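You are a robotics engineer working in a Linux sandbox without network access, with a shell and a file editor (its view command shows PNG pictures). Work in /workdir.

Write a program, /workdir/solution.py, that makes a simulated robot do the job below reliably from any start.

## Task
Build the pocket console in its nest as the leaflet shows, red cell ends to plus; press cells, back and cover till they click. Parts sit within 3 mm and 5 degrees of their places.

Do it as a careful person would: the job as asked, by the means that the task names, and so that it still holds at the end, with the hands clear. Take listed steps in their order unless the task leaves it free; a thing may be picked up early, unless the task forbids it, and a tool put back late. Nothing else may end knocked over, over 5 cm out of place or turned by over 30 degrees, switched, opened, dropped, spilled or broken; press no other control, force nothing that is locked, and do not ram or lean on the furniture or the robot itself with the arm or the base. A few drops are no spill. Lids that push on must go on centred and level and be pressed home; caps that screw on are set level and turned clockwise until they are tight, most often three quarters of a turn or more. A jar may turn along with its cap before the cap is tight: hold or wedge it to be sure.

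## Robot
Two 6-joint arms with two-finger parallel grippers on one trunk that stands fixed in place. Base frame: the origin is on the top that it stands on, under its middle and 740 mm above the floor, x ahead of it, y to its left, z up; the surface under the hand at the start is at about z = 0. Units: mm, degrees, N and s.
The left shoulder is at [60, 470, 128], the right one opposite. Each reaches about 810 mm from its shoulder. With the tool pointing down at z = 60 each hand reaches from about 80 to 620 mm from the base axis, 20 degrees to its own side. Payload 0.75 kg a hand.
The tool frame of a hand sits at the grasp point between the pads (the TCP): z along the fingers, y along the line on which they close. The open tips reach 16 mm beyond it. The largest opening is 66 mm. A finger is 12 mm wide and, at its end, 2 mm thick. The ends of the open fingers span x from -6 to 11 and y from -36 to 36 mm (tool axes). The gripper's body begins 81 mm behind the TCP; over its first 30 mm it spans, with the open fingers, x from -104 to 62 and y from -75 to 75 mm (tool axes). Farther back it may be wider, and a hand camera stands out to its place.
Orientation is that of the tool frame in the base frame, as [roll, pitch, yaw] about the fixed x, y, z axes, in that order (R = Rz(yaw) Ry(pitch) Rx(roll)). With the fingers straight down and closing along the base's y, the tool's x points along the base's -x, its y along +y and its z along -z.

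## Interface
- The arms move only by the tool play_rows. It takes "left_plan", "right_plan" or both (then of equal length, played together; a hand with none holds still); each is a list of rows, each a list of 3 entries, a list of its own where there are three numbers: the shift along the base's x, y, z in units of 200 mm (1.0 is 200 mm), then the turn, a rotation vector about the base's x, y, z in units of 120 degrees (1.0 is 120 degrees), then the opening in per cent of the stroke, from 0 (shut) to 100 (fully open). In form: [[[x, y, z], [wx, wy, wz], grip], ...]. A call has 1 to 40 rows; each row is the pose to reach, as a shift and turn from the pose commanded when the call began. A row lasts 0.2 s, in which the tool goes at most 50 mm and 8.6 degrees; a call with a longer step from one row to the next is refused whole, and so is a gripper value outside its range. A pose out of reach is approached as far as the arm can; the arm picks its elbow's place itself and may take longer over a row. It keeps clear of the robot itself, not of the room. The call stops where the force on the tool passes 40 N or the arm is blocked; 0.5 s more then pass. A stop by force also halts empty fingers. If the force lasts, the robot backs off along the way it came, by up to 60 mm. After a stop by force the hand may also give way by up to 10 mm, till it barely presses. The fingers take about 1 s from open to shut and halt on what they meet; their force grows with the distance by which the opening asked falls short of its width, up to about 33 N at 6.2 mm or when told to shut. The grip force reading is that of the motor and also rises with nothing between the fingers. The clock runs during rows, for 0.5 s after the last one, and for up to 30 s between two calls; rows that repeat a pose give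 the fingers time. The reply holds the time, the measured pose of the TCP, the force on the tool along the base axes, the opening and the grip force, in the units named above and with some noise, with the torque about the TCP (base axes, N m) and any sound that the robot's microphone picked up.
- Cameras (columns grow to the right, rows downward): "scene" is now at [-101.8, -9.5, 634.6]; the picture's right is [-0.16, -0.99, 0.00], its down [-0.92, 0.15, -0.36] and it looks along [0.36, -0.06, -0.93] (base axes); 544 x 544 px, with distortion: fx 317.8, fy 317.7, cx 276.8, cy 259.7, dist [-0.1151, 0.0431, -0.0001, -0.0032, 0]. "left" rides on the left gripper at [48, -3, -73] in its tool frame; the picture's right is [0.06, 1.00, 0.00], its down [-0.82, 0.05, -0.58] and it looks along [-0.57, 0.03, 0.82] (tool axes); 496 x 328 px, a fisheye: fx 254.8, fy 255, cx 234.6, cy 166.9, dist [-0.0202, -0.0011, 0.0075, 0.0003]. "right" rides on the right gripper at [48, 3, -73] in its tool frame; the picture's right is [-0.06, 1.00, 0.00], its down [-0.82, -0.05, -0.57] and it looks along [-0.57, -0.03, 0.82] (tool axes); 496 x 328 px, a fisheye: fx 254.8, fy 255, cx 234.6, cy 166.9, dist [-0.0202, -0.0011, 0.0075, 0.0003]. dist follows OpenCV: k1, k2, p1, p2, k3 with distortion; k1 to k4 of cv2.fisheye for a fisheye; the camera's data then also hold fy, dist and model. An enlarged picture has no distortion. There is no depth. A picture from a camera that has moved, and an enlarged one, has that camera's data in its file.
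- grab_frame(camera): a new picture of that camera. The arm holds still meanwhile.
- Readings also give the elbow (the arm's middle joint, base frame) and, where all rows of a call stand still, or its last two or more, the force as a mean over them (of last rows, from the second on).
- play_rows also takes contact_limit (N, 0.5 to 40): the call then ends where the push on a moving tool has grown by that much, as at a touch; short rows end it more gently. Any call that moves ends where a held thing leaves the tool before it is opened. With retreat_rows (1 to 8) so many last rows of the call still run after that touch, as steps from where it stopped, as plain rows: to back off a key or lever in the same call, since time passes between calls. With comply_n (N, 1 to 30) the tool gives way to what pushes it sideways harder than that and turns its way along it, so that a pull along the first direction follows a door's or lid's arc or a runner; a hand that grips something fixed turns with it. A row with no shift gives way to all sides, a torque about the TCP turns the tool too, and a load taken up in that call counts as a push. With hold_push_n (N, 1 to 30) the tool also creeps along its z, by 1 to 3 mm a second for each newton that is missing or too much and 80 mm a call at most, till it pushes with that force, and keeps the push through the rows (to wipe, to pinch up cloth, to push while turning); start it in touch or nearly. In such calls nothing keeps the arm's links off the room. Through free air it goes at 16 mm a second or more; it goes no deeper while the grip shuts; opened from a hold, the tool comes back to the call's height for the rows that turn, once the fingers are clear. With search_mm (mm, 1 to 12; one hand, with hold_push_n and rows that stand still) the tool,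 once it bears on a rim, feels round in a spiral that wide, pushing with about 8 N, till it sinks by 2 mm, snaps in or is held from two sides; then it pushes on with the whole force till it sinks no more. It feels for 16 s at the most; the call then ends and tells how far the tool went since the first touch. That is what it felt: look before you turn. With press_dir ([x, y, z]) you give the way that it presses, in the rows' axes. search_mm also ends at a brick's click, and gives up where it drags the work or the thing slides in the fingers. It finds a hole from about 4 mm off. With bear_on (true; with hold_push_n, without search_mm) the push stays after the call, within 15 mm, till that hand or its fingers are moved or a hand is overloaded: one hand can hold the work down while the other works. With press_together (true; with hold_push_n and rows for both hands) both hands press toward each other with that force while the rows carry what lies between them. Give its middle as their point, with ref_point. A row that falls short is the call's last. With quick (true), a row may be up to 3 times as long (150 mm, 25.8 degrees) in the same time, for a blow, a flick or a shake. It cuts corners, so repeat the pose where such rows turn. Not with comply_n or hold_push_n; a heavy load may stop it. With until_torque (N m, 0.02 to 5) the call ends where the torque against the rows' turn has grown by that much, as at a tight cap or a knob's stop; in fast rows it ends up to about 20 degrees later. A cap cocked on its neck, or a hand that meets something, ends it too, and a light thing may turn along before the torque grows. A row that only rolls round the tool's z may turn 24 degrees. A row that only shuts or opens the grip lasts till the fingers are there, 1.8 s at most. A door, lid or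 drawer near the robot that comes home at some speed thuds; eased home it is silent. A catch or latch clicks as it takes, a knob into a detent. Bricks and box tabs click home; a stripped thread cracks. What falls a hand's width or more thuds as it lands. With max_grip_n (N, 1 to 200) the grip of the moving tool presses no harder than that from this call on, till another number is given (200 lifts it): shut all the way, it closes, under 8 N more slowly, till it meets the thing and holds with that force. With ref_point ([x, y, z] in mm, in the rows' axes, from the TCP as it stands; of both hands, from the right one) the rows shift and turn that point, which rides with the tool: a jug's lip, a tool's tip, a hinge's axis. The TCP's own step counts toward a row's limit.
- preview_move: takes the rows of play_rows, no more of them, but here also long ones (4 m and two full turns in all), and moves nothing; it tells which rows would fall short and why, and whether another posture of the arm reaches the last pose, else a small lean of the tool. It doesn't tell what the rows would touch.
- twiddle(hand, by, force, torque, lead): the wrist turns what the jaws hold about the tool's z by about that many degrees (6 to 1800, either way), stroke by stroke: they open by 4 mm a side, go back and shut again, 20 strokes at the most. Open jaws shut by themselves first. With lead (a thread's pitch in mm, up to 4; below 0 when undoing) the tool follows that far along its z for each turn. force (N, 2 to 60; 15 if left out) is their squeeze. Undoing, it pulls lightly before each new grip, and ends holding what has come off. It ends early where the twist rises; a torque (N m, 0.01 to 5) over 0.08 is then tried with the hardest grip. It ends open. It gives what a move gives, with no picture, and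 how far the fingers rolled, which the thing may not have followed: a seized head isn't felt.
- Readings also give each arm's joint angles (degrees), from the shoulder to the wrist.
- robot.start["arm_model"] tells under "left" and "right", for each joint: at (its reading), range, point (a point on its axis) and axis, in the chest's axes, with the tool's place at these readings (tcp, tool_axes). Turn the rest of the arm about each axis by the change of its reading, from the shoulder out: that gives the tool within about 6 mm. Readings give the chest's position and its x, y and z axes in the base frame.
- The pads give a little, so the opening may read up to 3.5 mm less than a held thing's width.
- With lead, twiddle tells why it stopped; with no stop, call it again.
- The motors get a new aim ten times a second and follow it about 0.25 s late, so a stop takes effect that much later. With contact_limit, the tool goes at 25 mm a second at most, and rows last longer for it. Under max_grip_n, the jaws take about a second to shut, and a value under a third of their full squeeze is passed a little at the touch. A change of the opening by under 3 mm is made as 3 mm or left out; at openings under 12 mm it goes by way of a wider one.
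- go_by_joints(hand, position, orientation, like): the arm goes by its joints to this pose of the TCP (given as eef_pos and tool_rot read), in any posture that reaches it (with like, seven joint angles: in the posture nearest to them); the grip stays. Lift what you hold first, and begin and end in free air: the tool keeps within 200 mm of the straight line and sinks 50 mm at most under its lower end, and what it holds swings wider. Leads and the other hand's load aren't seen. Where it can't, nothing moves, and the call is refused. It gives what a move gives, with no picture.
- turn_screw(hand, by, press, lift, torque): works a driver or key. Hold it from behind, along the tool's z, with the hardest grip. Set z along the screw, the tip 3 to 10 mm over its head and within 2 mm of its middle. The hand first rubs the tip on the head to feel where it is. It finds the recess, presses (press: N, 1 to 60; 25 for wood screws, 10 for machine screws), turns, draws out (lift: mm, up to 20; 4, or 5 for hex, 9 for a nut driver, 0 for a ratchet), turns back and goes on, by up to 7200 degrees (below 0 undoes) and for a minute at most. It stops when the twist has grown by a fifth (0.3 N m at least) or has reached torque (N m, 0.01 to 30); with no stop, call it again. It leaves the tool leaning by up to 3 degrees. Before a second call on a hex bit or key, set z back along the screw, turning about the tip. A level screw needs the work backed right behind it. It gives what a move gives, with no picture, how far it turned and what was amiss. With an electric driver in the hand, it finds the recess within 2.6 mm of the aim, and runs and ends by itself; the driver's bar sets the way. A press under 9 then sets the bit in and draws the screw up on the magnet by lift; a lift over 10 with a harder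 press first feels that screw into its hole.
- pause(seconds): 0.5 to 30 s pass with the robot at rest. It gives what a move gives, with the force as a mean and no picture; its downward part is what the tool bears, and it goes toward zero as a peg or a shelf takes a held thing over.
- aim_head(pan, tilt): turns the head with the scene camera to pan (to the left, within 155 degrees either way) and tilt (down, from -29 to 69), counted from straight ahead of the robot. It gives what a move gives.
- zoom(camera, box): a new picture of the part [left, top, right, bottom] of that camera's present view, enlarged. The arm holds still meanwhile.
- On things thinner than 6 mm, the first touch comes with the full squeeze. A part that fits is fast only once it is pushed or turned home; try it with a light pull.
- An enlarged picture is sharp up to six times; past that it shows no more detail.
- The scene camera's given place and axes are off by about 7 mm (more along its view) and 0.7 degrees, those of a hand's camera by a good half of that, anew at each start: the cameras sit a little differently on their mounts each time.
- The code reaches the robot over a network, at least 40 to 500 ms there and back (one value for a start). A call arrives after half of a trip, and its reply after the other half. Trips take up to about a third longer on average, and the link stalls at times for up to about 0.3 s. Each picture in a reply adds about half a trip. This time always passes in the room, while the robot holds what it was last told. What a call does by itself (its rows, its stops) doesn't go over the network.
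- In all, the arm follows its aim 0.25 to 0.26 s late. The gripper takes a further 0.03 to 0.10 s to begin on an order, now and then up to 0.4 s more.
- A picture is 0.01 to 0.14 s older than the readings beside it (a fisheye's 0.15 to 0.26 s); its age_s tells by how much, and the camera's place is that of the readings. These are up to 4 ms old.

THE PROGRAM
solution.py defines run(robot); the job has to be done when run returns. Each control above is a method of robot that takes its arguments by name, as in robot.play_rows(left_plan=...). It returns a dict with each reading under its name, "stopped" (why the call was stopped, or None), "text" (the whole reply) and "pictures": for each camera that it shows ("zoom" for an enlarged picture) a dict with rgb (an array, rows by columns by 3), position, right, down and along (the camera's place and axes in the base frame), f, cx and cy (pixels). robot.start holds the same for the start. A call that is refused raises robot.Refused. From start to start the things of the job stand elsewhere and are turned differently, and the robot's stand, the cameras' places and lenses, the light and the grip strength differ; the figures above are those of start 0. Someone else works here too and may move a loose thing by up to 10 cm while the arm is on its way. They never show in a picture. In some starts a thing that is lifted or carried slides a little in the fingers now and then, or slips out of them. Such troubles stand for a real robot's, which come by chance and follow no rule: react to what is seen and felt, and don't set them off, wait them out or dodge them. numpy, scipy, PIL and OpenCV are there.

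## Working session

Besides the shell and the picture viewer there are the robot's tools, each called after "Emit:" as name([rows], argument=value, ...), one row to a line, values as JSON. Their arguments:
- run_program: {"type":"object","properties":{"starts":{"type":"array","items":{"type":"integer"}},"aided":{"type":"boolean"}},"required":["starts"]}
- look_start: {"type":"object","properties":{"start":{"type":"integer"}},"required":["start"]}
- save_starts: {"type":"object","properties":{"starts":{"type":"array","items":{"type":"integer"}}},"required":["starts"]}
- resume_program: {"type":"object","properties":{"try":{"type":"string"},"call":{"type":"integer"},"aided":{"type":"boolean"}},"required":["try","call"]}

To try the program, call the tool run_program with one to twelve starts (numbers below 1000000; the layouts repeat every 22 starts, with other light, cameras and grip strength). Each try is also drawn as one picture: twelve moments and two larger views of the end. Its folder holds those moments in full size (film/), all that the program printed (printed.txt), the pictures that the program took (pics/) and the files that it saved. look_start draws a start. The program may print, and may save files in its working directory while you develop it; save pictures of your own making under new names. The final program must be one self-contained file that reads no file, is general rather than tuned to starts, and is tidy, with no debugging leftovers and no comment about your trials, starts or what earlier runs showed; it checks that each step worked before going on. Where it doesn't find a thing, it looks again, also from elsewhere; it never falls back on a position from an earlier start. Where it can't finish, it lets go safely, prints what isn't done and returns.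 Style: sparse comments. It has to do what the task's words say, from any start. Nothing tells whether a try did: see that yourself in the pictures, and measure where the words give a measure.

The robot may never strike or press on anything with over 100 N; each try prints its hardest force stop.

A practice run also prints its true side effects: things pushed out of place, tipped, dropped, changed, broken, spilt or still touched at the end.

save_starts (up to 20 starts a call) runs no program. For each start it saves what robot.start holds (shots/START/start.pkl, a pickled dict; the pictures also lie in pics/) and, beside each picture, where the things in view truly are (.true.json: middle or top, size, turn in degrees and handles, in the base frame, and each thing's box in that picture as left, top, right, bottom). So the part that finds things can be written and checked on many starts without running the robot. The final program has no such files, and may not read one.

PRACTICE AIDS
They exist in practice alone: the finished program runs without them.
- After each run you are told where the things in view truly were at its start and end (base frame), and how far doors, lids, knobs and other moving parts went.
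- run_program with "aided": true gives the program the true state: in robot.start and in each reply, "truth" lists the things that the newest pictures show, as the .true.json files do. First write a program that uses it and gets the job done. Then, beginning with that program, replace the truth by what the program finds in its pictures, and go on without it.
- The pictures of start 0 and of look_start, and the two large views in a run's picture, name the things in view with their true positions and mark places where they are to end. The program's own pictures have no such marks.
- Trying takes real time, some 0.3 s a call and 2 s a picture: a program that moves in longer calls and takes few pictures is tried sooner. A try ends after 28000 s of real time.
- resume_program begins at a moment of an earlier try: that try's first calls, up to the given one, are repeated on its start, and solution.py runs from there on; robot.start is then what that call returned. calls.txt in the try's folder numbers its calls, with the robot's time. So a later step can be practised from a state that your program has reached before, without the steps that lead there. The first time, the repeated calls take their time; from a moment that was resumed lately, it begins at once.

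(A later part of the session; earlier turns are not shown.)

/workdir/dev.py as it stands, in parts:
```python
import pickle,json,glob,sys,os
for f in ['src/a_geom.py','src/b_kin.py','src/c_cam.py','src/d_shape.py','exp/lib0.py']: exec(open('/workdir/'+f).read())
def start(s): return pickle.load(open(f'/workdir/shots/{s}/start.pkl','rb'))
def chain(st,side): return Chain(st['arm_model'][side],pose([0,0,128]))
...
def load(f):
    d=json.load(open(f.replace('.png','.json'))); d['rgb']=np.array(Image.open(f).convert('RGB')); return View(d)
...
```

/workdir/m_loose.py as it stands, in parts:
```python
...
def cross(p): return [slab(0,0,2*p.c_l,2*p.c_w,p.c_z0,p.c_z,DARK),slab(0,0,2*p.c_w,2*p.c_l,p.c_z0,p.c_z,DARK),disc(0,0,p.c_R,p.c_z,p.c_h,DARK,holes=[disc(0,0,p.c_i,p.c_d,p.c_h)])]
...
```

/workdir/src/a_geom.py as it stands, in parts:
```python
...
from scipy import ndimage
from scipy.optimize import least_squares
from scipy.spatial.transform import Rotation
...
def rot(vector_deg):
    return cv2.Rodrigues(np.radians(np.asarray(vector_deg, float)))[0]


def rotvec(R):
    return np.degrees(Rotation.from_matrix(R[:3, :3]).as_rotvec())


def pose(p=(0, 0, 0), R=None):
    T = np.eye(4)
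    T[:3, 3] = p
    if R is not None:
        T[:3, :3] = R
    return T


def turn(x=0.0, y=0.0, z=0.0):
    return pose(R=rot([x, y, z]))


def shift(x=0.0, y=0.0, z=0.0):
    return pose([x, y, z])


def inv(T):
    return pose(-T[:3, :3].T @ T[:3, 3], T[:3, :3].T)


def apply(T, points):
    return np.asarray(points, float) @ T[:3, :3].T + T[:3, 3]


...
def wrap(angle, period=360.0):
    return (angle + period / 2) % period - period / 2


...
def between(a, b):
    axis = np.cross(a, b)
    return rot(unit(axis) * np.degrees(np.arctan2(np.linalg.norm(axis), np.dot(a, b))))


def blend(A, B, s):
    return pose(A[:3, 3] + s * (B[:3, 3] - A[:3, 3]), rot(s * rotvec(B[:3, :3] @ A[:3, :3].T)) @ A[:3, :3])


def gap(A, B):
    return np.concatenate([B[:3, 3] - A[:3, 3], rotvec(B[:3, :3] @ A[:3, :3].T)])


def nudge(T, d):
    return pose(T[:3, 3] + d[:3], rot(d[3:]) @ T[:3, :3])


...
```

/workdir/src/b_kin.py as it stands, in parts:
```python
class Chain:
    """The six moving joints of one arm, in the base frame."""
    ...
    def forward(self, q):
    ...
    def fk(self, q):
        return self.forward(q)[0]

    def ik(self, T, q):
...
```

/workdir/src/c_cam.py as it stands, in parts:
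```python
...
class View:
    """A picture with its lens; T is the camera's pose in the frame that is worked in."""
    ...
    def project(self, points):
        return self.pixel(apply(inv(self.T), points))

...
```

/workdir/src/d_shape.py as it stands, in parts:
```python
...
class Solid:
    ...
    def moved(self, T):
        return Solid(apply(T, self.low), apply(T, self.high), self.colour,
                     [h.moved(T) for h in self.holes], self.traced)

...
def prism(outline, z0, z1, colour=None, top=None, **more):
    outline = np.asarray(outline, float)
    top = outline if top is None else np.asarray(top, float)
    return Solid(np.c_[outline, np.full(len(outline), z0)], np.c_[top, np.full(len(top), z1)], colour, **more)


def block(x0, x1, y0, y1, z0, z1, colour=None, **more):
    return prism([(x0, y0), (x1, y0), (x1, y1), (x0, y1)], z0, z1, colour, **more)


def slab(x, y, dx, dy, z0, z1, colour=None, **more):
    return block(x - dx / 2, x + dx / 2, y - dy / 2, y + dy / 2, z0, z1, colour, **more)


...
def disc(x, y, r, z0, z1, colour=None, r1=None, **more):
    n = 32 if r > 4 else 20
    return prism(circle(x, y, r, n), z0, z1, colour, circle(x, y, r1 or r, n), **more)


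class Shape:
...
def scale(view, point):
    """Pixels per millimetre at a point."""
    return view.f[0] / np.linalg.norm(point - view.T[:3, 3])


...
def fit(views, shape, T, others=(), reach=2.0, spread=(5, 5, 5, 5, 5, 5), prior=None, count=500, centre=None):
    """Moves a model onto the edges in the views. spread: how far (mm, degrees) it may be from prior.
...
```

View /workdir/v/a.png

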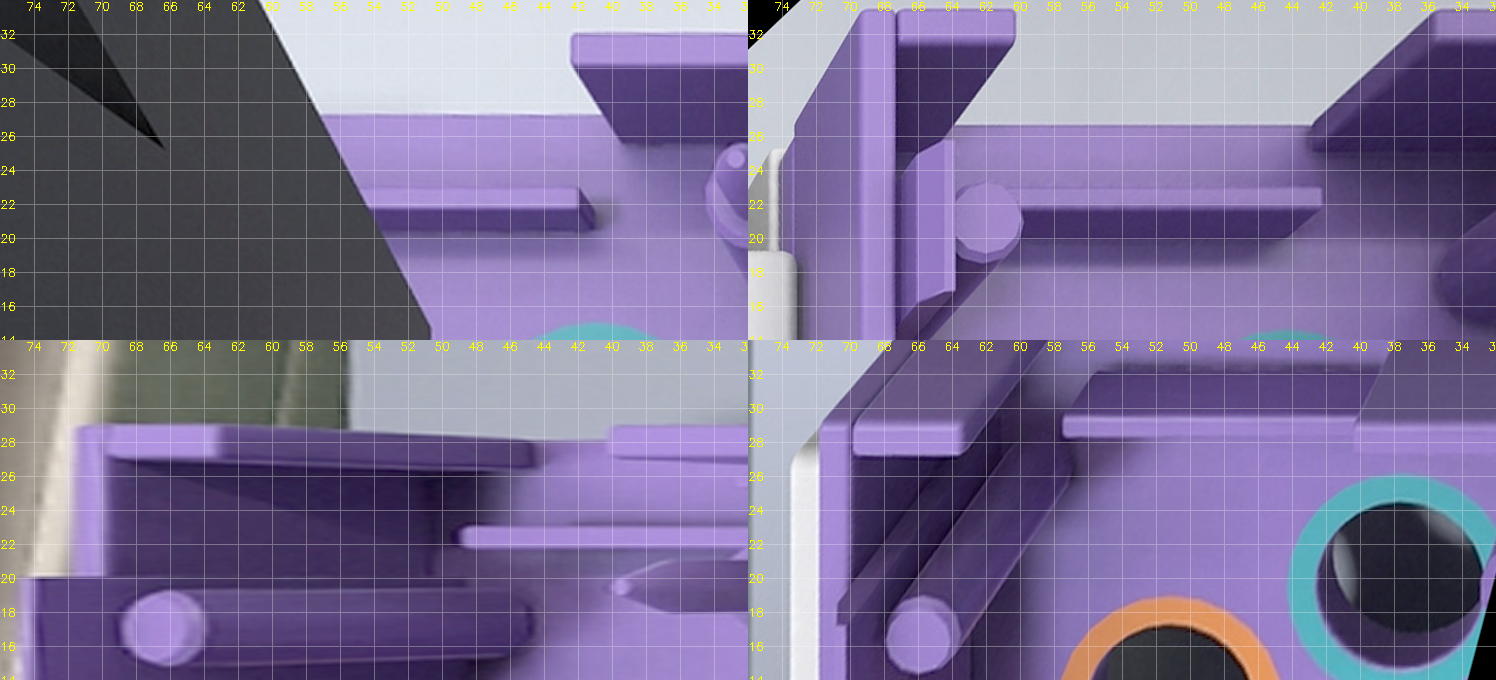

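```bash
cd /workdir && python3 - <<'EOF'
import pickle
L=pickle.load(open('runs/011_start17/log.pkl','rb'))
for l in L[:2]+L[5:7]: print(l['name'],list(l['pics']),[k for k in l['out'] if not k.startswith(('left','right'))]); print(l['out']['text'][:300].replace('\n','|'))
EOF
cat > src/e_models.py <<'EOF'


# ---------------------------------------------------------------- the kit
# Frames: x away from the robot, y to its left, z up, each part as it lies in the finished console.

MAT, TAN, PURPLE, STEEL, IVORY = (120, 165, 148), (205, 192, 168), (140, 95, 195), (170, 174, 184), (215, 212, 202)
ORANGE, TEAL, RED, GREEN = (225, 120, 52), (30, 140, 145), (205, 55, 55), (35, 115, 62)
WHITE, GREY, SLATE, DARK, BLACK = (215, 217, 222), (160, 163, 170), (92, 96, 110), (62, 62, 68), (46, 46, 50)
SIGNS = (-1, 1)
FLOOR, WALL = 22.0, 31.75


def face_shape():
    cuts = [slab(0, 0, 33.2, 44.2, 19.9, FLOOR), disc(9, 42, 5.55, 19, FLOOR + 0.02), disc(1, 57, 5.55, 19, FLOOR + 0.02),
            slab(-3, -50, 21.9, 7.9, 19, FLOOR), slab(-3, -50, 7.9, 21.9, 19, FLOOR)]
    solids = [slab(0, 0, 58, 144, 20, FLOOR, PURPLE, holes=cuts),
              slab(0, 0, 33.2, 44.2, 19.1, 19.2, (160, 168, 162), traced=False),
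              block(-29, -27.15, -72, 72, FLOOR, WALL, PURPLE), block(27.15, 29, -40.5, 40.5, FLOOR, WALL, PURPLE),
              disc(-16, 47, 10.2, FLOOR, 24.45, PURPLE, holes=[disc(-16, 47, 9.33, FLOOR, 24.45)])]
    solids += [disc(x, y, 7.37, FLOOR - 0.03, FLOOR + 0.04, paint, holes=[disc(x, y, 5.55, 20, 23, traced=False)])
               for x, y, paint in ((9, 42, (55, 165, 175)), (1, 57, ORANGE))]
    solids += [slab(-20.5 + 3 * i, 47, 1.2, 11.1, FLOOR - 0.03, FLOOR + 0.04, DARK) for i in range(4)]
    for x, y in ((19.5, 30), (-19.1, -32)):
        solids += [disc(x, y, 2.9, FLOOR, 32, PURPLE), disc(x, y, 1.5, 32, 35.2, PURPLE),
                   disc(x, y, 1.5, 35.2, 36.9, PURPLE, r1=0.45)]
    for b in SIGNS:
        solids += [block(-27.15, 29, b * 70.15, b * 72, FLOOR, WALL, PURPLE),
                   block(27.15, 29, b * 63.5, b * 70.15, FLOOR, WALL, PURPLE),
                   block(21.8, 23, b * 42, b * 62, FLOOR, 25.5, PURPLE),
                   disc(17, b * 66, 2.15, FLOOR, 32, PURPLE), disc(-21, b * 65.7, 2.15, FLOOR, 32, PURPLE)]
        for a in SIGNS:
            solids += [block(a * 20.5, a * 21.7, b * 19.1, b * 25.5, FLOOR, 25.7, PURPLE),
                       block(a * 15, a * 20.5, b * 25.5, b * 26.7, FLOOR, 25.7, PURPLE),
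                       block(a * 25.2, a * 26.9, b * 20, b * 28, FLOOR, 34.4, PURPLE),
                       block(a * 12, a * 20, b * 68.2, b * 69.9, FLOOR, 34.4, PURPLE)]
    return Shape(solids)


def nest_shape():
    clamps = [clamp for s in SIGNS for clamp in (block(s * 30.2, s * 37, -25.9, 25.9, 14.5, 24.3, IVORY),
                                                 block(-19.9, 19.9, s * 73, s * 80, 14.5, 24.3, IVORY))]
    return Shape([slab(0, 0, 94.1, 182.3, 0, 14.5, STEEL)] + clamps)


def tray_shape(x, y, stands):
    solids = [slab(0, 0, 2 * x, 2 * y, 0, 4, TAN), block(x + 1, x + 14, -38, 38, 0, 30, traced=False)]
    for s in SIGNS:
        solids += [block(s * x, s * (x - 2.65), -y, y, 4, 9.9, TAN),
                   block(2.65 - x, x - 2.65, s * y, s * (y - 2.65), 4, 9.9, TAN)]
    return Shape(solids + stands)


def key_tray_shape():
    stands = [(54, -14, 21.7, 21.7), (-2, 56, 15.7, 15.7), (-2, 18, 10.6, 10.6), (-2, -14.4, 10.6, 10.6),
              (-50.6, 34, 9.8, 21.9), (-50.6, -30, 9.8, 21.9), (54, -60, 18, 18), (-2, -58, 10, 25.8)]
    return tray_shape(89.8, 94.8, [slab(*stand, 4, 10, TAN) for stand in stands]
                      + [slab(52, 46, 32, 42, 4, 10, TAN, traced=False)])


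def board_tray_shape():
    cradles = [slab(x, y, 16, 5, 4, 12, TAN, traced=False) for x in (-56, -88) for y in (-61, -31)]
    return tray_shape(124.7, 94.8, cradles)


def speaker_shape():
    return Shape([disc(0, 0, 9, 0, 2.5), disc(0, 0, 9, 2.5, 4.5, r1=5.8), disc(0, 0, 5.7, 4.5, 8),
                  disc(0, 0, 4.1, 8, 8.1, DARK)])


def screen_shape():
    return Shape([slab(0, 0, 39.5, 49.5, 0.1, 7.15, (120, 115, 108)), slab(0, 0, 39.5, 49.5, 7.1, 7.2, WHITE, traced=False),
                  block(-19.75, -8.8, -13.1, 13.1, 7.2, 7.28, (220, 140, 70))])


def round_key_shape(paint):
    return Shape([disc(0, 0, 3.7, 0, 1, paint, r1=4.83), disc(0, 0, 4.83, 1, 5.2, paint),
                  disc(0, 0, 6.32, 5.2, 11, paint, holes=[disc(0, 0, 4.34, 7.5, 11)])])


def cross_key_shape():
    return Shape([slab(0, 0, 20.8, 6.8, 0, 5.5, DARK), slab(0, 0, 6.8, 20.8, 0, 5.5, DARK),
                  disc(0, 0, 12.52, 5.5, 11, DARK, holes=[disc(0, 0, 9.55, 7.8, 11)])])


def shoulder_key_shape():
    return Shape([block(-1.2, 3.9, -10.6, 10.6, 0, 9.4, GREY), block(-3.85, -1.2, -12.9, 12.9, 0, 9.4, GREY)])


def oval_pad_shape():
    a = np.linspace(0, np.pi, 17)
    end = np.c_[7.35 * np.cos(a), 7.35 * np.sin(a) + 8.45]
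    solids = [prism(np.vstack([end, -end]), 3.2, 6.25, WHITE)]
    for y in (-8.5, 8.5):
        solids += [disc(0, y, 2.16, 6.25, 6.45, DARK), disc(0, y, 3.5, 0, 3.2, WHITE, traced=False)]
    return Shape(solids)


def round_pad_shape():
    dots = [disc(x, y, 2.16, 6.3, 6.5, DARK) for x, y in ((7.5, 0), (0, 7.5), (-7.5, 0), (0, -7.5))]
    return Shape([disc(0, 0, 12.57, 3.5, 5.7, WHITE), disc(0, 0, 12.57, 5.7, 6.3, WHITE, r1=11.97),
                  disc(0, 0, 8.5, 0, 3.5, WHITE, traced=False)] + dots)


def board_shape():
    solids = [slab(0, 0, 48, 134, 0, 1.55, GREEN, holes=[disc(19.5, 30, 2, -1, 1.55), disc(-19.1, -32, 2, -1, 1.55)]),
              slab(4, -48, 14, 14, 1.55, 3.05, BLACK), slab(-4, 44, 15.9, 7.7, 1.55, 3.55, BLACK),
              slab(-18.9, -48, 8.1, 9.3, 1.55, 5.2)] + [disc(x, 58, 3.15, 1.55, 8.1, (25, 35, 70)) for x in (-2, 10)]
    for x in (-13, 13):
        solids += [slab(x, 0, 11, 45.2, 1.55, 2.3, BLACK), block(x - 6.55, x + 6.55, -24.75, -22.55, 9.8, 10.7, RED)]
        for b in SIGNS:
            solids.append(block(x - 6.5, x + 6.5, b * 22.6, b * 24.7, 1.55, 10.6, BLACK))
            solids += [block(x + a * 5.6, x + a * 7.1, b * 13, b * 19, 1.55, 7.6, BLACK) for a in SIGNS]
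    return Shape(solids)


def cell_shape():
    pieces = [disc(0, 0, 5, -21.2, -10.1, RED), disc(0, 0, 5, -10.1, 21.6, DARK), disc(0, 0, 1.8, -22.2, -21.2, traced=False)]
    return Shape([piece.moved(turn(x=-90)) for piece in pieces])


def back_shape():
    cuts = [slab(0, 0, 43, 52, 14.7, 16.6), slab(0, 0, 54.3, 140.3, -1, 14.8, traced=False)]
    return Shape([slab(0, 0, 57.8, 143.8, 0, 16.6, PURPLE, holes=cuts)])


def cover_shape():
    return Shape([slab(0, 0, 46.4, 56.2, 3.5, 7, SLATE), slab(0, 0, 42, 51, 0, 3.5, SLATE, traced=False)])


@lru_cache(maxsize=None)
def jaws(width):
    """Both fingers in the hand's frame, whose origin lies between their ends."""
    solids = []
    for s in SIGNS:
        def cut(x0, x1, y0, y1):
            return [(x, s * (width / 2 + y)) for x, y in ((x0, y0), (x1, y0), (x1, y1), (x0, y1))]
        waist = cut(-19.3, 13.1, 3.95, 19.5)
        solids += [prism(waist, -40, 0, BLACK, cut(-5.04, 5.04, -0.13, 1.45)),
                   prism(cut(-27, 18, 6.2, 24), -62, -40, BLACK, waist, traced=False),
                   prism(cut(10, 27, 6, 24), -68, -54, BLACK, cut(10, 25, 5.5, 23), traced=False)]
    shape = Shape(solids)
    outer = shape.edges[:, :2, 2].max(1) > -39
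    shape.edges, shape.hollow = shape.edges[outer], shape.hollow[outer]
    return shape


TABLE = Shape([block(-400, 900, -900, 900, -30, 0, MAT, traced=False)]), np.eye(4)
EOF
sed -i '1s/^/from functools import lru_cache\n\n/' src/a_geom.py
cat > src/f_arm.py <<'EOF'


# ---------------------------------------------------------------- the arms

class Trouble(Exception):
    """A step did not work out."""


TIP = pose([3.7, 0, 15.3], rot([0, 0.4, 0]))


class Calibration:
    """Kalman filter for each arm's joint offsets and for where the fixtures stand."""

    def __init__(self):
        self.x, self.P, self.slots = np.zeros(0), np.zeros((0, 0)), {}

    def add(self, key, value, spread):
        self.slots[key] = slice(len(self.x), len(self.x) + len(value))
        self.x, self.P = np.r_[self.x, value], block_diag(self.P, np.diag(np.square(spread)))

    def errors(self, arm, x=None):
        p = (self.x if x is None else x)[self.slots[arm]]
        return p[:6], TIP @ nudge(np.eye(4), p[6:])

    def hand(self, arm, q, x=None):
        offsets, tip = self.errors(arm, x)
        return arm.chain.fk(q + offsets) @ tip

    def place(self, fixture, x=None):
        p = (self.x if x is None else x)[self.slots[fixture]]
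        return shift(*p[:3]) @ turn(z=p[3])

    def observe(self, arm, q, fixture, found):
        """Takes in a fit of a fixture made from joints q, and gives it back as the new estimate sees it."""
        held = inv(self.hand(arm, q)) @ found.T
        centre = shift(*apply(inv(found.T), found.centre))

        def miss(x):
            return gap(self.hand(arm, q, x) @ held @ centre, self.place(fixture, x) @ centre)

        slot = self.slots[fixture]
        self.P[slot, slot] += np.diag(np.square([0.15, 0.15, 0.02, 0.05]))
        noise = 4 * np.linalg.inv(found.information) + np.diag(np.square([0.3, 0.3, 0.3, 0.12, 0.12, 0.12]))
        x = self.x
        for _ in range(2):
            r = miss(x)
            J = np.array([miss(x + 0.01 * e) - r for e in np.eye(len(x))]).T / 0.01
            r = r + J @ (self.x - x)
            S = J @ self.P @ J.T + noise
            surprise = r @ np.linalg.solve(S, r)
            S = S + noise * max(0.0, surprise / 12 - 1)
            gain = self.P @ J.T @ np.linalg.inv(S)
            x = self.x - gain @ r
        self.x, self.P = x, self.P - gain @ J @ self.P
        return self.hand(arm, q) @ held


class Arm:
    """Moves one hand in the calibrated frame, making up for each joint's sag and friction."""

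    BAND = np.array([0.17, 0.95, 0.4, 0.1, 0.13, 0.12])
    STIFFNESS = np.array([130.0, 265.0, 227.0, 78.0, 100.0, 20.0])
    SPEED = 30.0

    def __init__(self, robot, side, calibration):
        start = robot.start
        self.robot, self.side, self.calibration = robot, side, calibration
        chest = pose(start["chest position"], Rotation.from_matrix(np.array(start["chest axes"]).T).as_matrix())
        self.chain = Chain(start["arm_model"][side], chest)
        self.base = self.chain.point[1]
        calibration.add(self, np.zeros(12), [0.8, 0.6, 0.4, 3, 3, 3, 0.4, 0.4, 0.6, 0.25, 0.25, 0.25])
        self.read(start)
        self.camera = inv(TIP) @ inv(self.tool) @ View(start["pictures"][side]).T
        self.lens = View(start["pictures"][side])
        self.command, self.opening, self.load = self.tool, 66.0, None
        self.play_of = np.c_[np.zeros(6), self.BAND]
        self.doubt = np.array([np.diag([0.5 ** 2, (0.25 * band) ** 2]) for band in self.BAND])

    def read(self, reply):
        side = self.side
        self.tool = pose(reply[side + "_eef_pos"],
                         Rotation.from_euler("xyz", reply[side + "_tool_rot"], degrees=True).as_matrix())
        self.q = self.chain.ik(self.tool, np.array(reply[side + "_joint angles"])[self.chain.live])
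        self.width, self.reply = reply[side + "_grip_width"], reply

    @property
    def hand(self):
        return self.calibration.hand(self, self.q)

    def solve(self, T, near=None):
        """Joint readings that put the hand at T with the wrist unflipped, or None."""
        offsets, tip = self.calibration.errors(self)
        tool = T @ inv(tip)
        if near is None:
            out = tool[:3, 3] - 220 * tool[:3, 2] - self.base
            waist = self.chain.at[0] + self.chain.axis[0, 2] * wrap(np.degrees(
                np.arctan2(out[1], out[0]) - np.arctan2(*(self.chain.point[4] - self.base)[1::-1])))
            near = np.array([waist, 0.0, 110.0, 0.0, 70.0, 0.0])
            axis = self.chain.forward(near)[1][3:, 5]
            level = between(tool[:3, 2], self.chain.fk(near)[:3, 2]) @ tool[:3, :3]
            near[5] = rotvec(level @ self.chain.fk(near)[:3, :3].T) @ axis
        q = self.chain.ik(tool, near + offsets)
        if np.abs(gap(self.chain.fk(q), tool)).max() > 0.01:
            return None
        q = wrap(q - offsets)
        within = np.all((q > self.chain.range[:, 0] + 4) & (q < self.chain.range[:, 1] - 4))
        return q if within and abs(q[3]) < 100 and q[4] > 18 else None

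    def joints(self, T, near=None):
        q = self.solve(T, near)
        if q is None:
            raise Trouble(f"the {self.side} arm cannot reach {np.round(T[:3, 3])}")
        return q

    def line(self, a, b, speed):
        """Joint readings from a to b that keep the fingertips on a straight line."""
        A, B = self.chain.fk(a) @ TIP, self.chain.fk(b) @ TIP
        length = np.linalg.norm(B[:3, 3] - A[:3, 3])
        path = []
        for s in np.linspace(0, 1, 1 + max(1, int(np.ceil(max(length / speed, np.abs(b - a).max() / 7.0)))))[1:]:
            q = a + s * (b - a)
            if length > 15 and s < 1:
                on_line = pose(A[:3, 3] + s * (B[:3, 3] - A[:3, 3]), (self.chain.fk(q) @ TIP)[:3, :3])
                q = self.chain.ik(on_line @ inv(TIP), q)
            path.append(q)
        return path

    def send(self, aims):
        """Plays joint aims as rows; False if the arm was stopped."""
        poses, last = [], self.command
        for aim in aims:
            T = self.chain.fk(aim)
            d = gap(last, T)
            n = int(max(np.linalg.norm(d[:3]) / 48, np.linalg.norm(d[3:]) / 8.4)) + 1
            poses += [blend(last, T, (i + 1) / n) for i in range(n)]
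            last = T
        while poses:
            steps = []
            while poses and len(steps) < 40 and not (steps and np.linalg.norm(steps[-1][3:]) > 165):
                last = poses.pop(0)
                steps.append(gap(self.command, last))
            rows = [[(d[:3] / 200).tolist(), (d[3:] / 120).tolist(), self.opening / 0.66] for d in steps]
            self.command = last
            self.read(self.robot.play_rows(**{self.side + "_plan": rows}))
            if self.reply["stopped"]:
                return False
        return True

    def forget_command(self):
        self.command = self.tool
        self.play_of[:, 0] = 0
        self.doubt[:, 0, 0] += 0.5 ** 2

    def follow(self, path, learn=True):
        """Goes along joint readings, leaning into each joint's friction on the way and easing off at the end."""
        bias, band = self.play_of.T
        aims, way, last = [], np.zeros(6), self.q
        for q in path:
            way = np.where(np.abs(q - last) > 0.012, np.sign(q - last), way)
            aims.append(q - bias + way * band)
            last = q
        travel = np.abs(np.diff([self.q] + path, axis=0)).sum(0)
        done = self.send(aims + aims[-1:] * 2 + [last - bias])
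        miss = self.q - last
        if not done or (learn and np.abs(miss).max() > 4):
            self.forget_command()
            raise Trouble(f"the {self.side} arm was held up: {self.reply['stopped'] or 'it fell short'}")
        for j in range(6):
            self.doubt[j] += np.diag([0.015 ** 2 + (0.012 * min(travel.max(), 30)) ** 2, 0.004 ** 2])
            if learn and way[j]:
                h = np.array([1.0, -way[j]])
                noise = 0.04 ** 2 + (0.03 * min(travel.max(), 3)) ** 2
                gain = self.doubt[j] @ h / (h @ self.doubt[j] @ h + noise)
                self.play_of[j] += gain * miss[j]
                self.doubt[j] -= np.outer(gain, h @ self.doubt[j])
        self.play_of[:, 1] = np.clip(self.play_of[:, 1], 0.3 * self.BAND, 1.8 * self.BAND)

    def move(self, *poses, speed=SPEED, learn=True):
        path = [self.q]
        for T in poses:
            far = np.linalg.norm(gap(self.calibration.hand(self, path[-1]), T)[3:]) > 30
            path += self.line(path[-1], self.joints(T, None if far else path[-1]), speed)
        if len(path) > 2:
            path.insert(-1, 0.25 * path[-2] + 0.75 * path[-1])
        self.follow(path[1:], learn)

    def fine(self, T, slack=0.6):
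        """Joints for a small move to T; the shoulder, which sticks most, rests if the hand turns under slack degrees."""
        q, exact = self.q.copy(), self.joints(T, self.q)
        offsets, tip = self.calibration.errors(self)
        weight = np.array([10, 10, 10, 1, 1, 2])
        for _ in range(3):
            tool, J = self.chain.forward(q + offsets)
            J[:3] += np.radians(np.cross(J[3:].T, tool[:3, :3] @ tip[:3, 3]).T)
            free = [0, 2, 3, 4, 5]
            q[free] += np.linalg.lstsq(J[:, free] * weight[:, None], gap(tool @ tip, T) * weight, rcond=None)[0]
        return q if np.linalg.norm(gap(self.calibration.hand(self, q), T)[3:]) < slack else exact

    def settle(self, T, within=0.25, slack=0.6):
        for _ in range(6):
            d = gap(self.hand, T)
            if np.linalg.norm(d[:3]) < within and np.linalg.norm(d[3:]) < slack + 0.15:
                break
            self.follow(self.line(self.q, self.fine(T, slack), 5.0))

    def set_opening(self, width):
        self.opening = float(np.clip(round(width), 0, 66))
        self.send([self.chain.ik(self.command, self.q)] * 2)

    def picture(self, point=None, radius=0.0):
        """The hand camera's whole picture, or an enlarged one of a ball round a point."""
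        self.lens.T = self.hand @ self.camera
        if point is None:
            view = View(self.robot.grab_frame(camera=self.side)["pictures"][self.side])
        else:
            view = enlarge(self.robot, self.side, self.lens, point, radius)
        view.T = self.lens.T
        view.jaws = jaws(round(2 * self.width) / 2), self.hand
        return view

    def find_fingers(self):
        """Measures how the camera sits on the hand."""
        views = []
        for width in (66, 24):
            self.set_opening(width)
            tips = [apply(self.hand, [0, y, -4]) for y in ((-33, 33) if width > 30 else (0,))]
            views.append([self.picture(tip, 24) for tip in tips])
            for view in views[-1]:
                view.T = self.camera
        starts = [shift(x, y, z) for x, y, z in ((0, 0, 0), (4, 4, 0), (4, -4, 0), (-4, 4, 0), (-4, -4, 0))]
        spread = (5, 5, 5, 0.4, 0.4, 0.4)
        rough = max((fit(views[0], jaws(66), T, reach=4, spread=spread, prior=np.eye(4), count=150) for T in starts),
                    key=lambda found: found.score)
        fits = [fit(group, jaws(width), rough.T, reach=1, spread=spread, prior=np.eye(4), centre=np.zeros(3))
                for group, width in zip(views, (66, 24))]
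        if min(found.score for found in fits) < 0.6:
            raise Trouble(f"the {self.side} fingers were not made out")
        total = sum(found.information for found in fits)
        mean = np.linalg.solve(total, sum(found.information @ gap(np.eye(4), found.T) for found in fits))
        self.camera = inv(nudge(np.eye(4), mean)) @ self.camera
        self.set_opening(66)


def enlarge(robot, camera, lens, point, radius):
    half = np.clip(radius * scale(lens, point), lens.size[0] / 12, lens.size.min() / 2 - 1)
    u, v = np.clip(lens.project(point), half, lens.size - half)
    box = [float(edge) for edge in (u - half, v - half, u + half, v + half)]
    return View(robot.zoom(camera=camera, box=box)["pictures"]["zoom"])
EOF
sed -i 's/^from scipy.optimize import least_squares/from scipy.linalg import block_diag/' src/a_geom.py; sed -i "s#^for f in \['src/a_geom.py'#from scipy.optimize import least_squares\nfor f in ['src/a_geom.py'#" dev.py
```

```text
play_rows [] ['stopped', 'text', 'time', 'chest position', 'chest axes', 'head pan, tilt', 'truth']
time: 2.3|left_eef_pos: [230.4, 249.0, 224.7]|left_tool_rot: [179.8, -0.1, 179.9]|left_ft_force: [5.8, -10.8, 5.7]|left_ft_torque: [0.32, 0.17, 0.03]|left_grip_width: 65.9|left_finger_force: 0.0|left_joint angles: [52.4, -15.0, 0.0, 106.7, 0.0, 88.5, 52.2]|left_elbow: [48.1, 485.9, 433.0]|right_eef_
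play_rows [] ['stopped', 'text', 'time', 'chest position', 'chest axes', 'head pan, tilt', 'truth']
time: 5.6|left_eef_pos: [230.5, 250.8, 224.3]|left_tool_rot: [-180.0, -0.1, 180.0]|left_ft_force: [5.7, -8.2, 3.6]|left_mean force: [5.39, -8.45, 4.57]|left_ft_torque: [0.27, 0.13, 0.0]|left_grip_width: 65.9|left_finger_force: 0.0|left_joint angles: [52.0, -15.3, 0.0, 107.1, 0.2, 88.4, 51.9]|left_el
grab_frame ['right'] ['stopped', 'text', 'taken', 'truth']
taken
zoom ['zoom'] ['stopped', 'text', '4.48 times; it has an f, cx and cy of its own', 'truth']
4.48 times; it has an f, cx and cy of its own
```

```bash
cd /workdir; ls; ls src exp runs; wc -l src/*
```

```text
an1.py
an2.py
an3.py
ba.py
board.pkl
dev.py
exp
face.pkl
face3.pkl
fing.pkl
keys.pkl
kin.pkl
kin1.py
kin2.py
kin3.py
kp.pkl
loose.pkl
m_board.py
m_board2.py
m_face.py
m_face2.py
m_face3.py
m_fing.py
m_fing2.py
m_fing3.py
m_keys.py
m_keys2.py
m_keys3.py
m_loose.py
mont.py
pics
runs
shots
solution.py
src
start0
t1.py
v
exp:
e1.py
e2.py
e3.py
e4.py
e5.py
e6.py
lib0.py

runs:
002_start1
003_start0
004_start1
004_start10
004_start2
004_start3
004_start4
004_start5
004_start6
004_start7
004_start8
004_start9
005_start0
006_start0
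007_start0
008_start0
008_start11
008_start6
009_start0
010_start17
010_start7
011_start17

src:
a_geom.py
b_kin.py
c_cam.py
d_shape.py
e_models.py
f_arm.py
   78 src/a_geom.py
   40 src/b_kin.py
   46 src/c_cam.py
  288 src/d_shape.py
  147 src/e_models.py
  249 src/f_arm.py
  848 total
```

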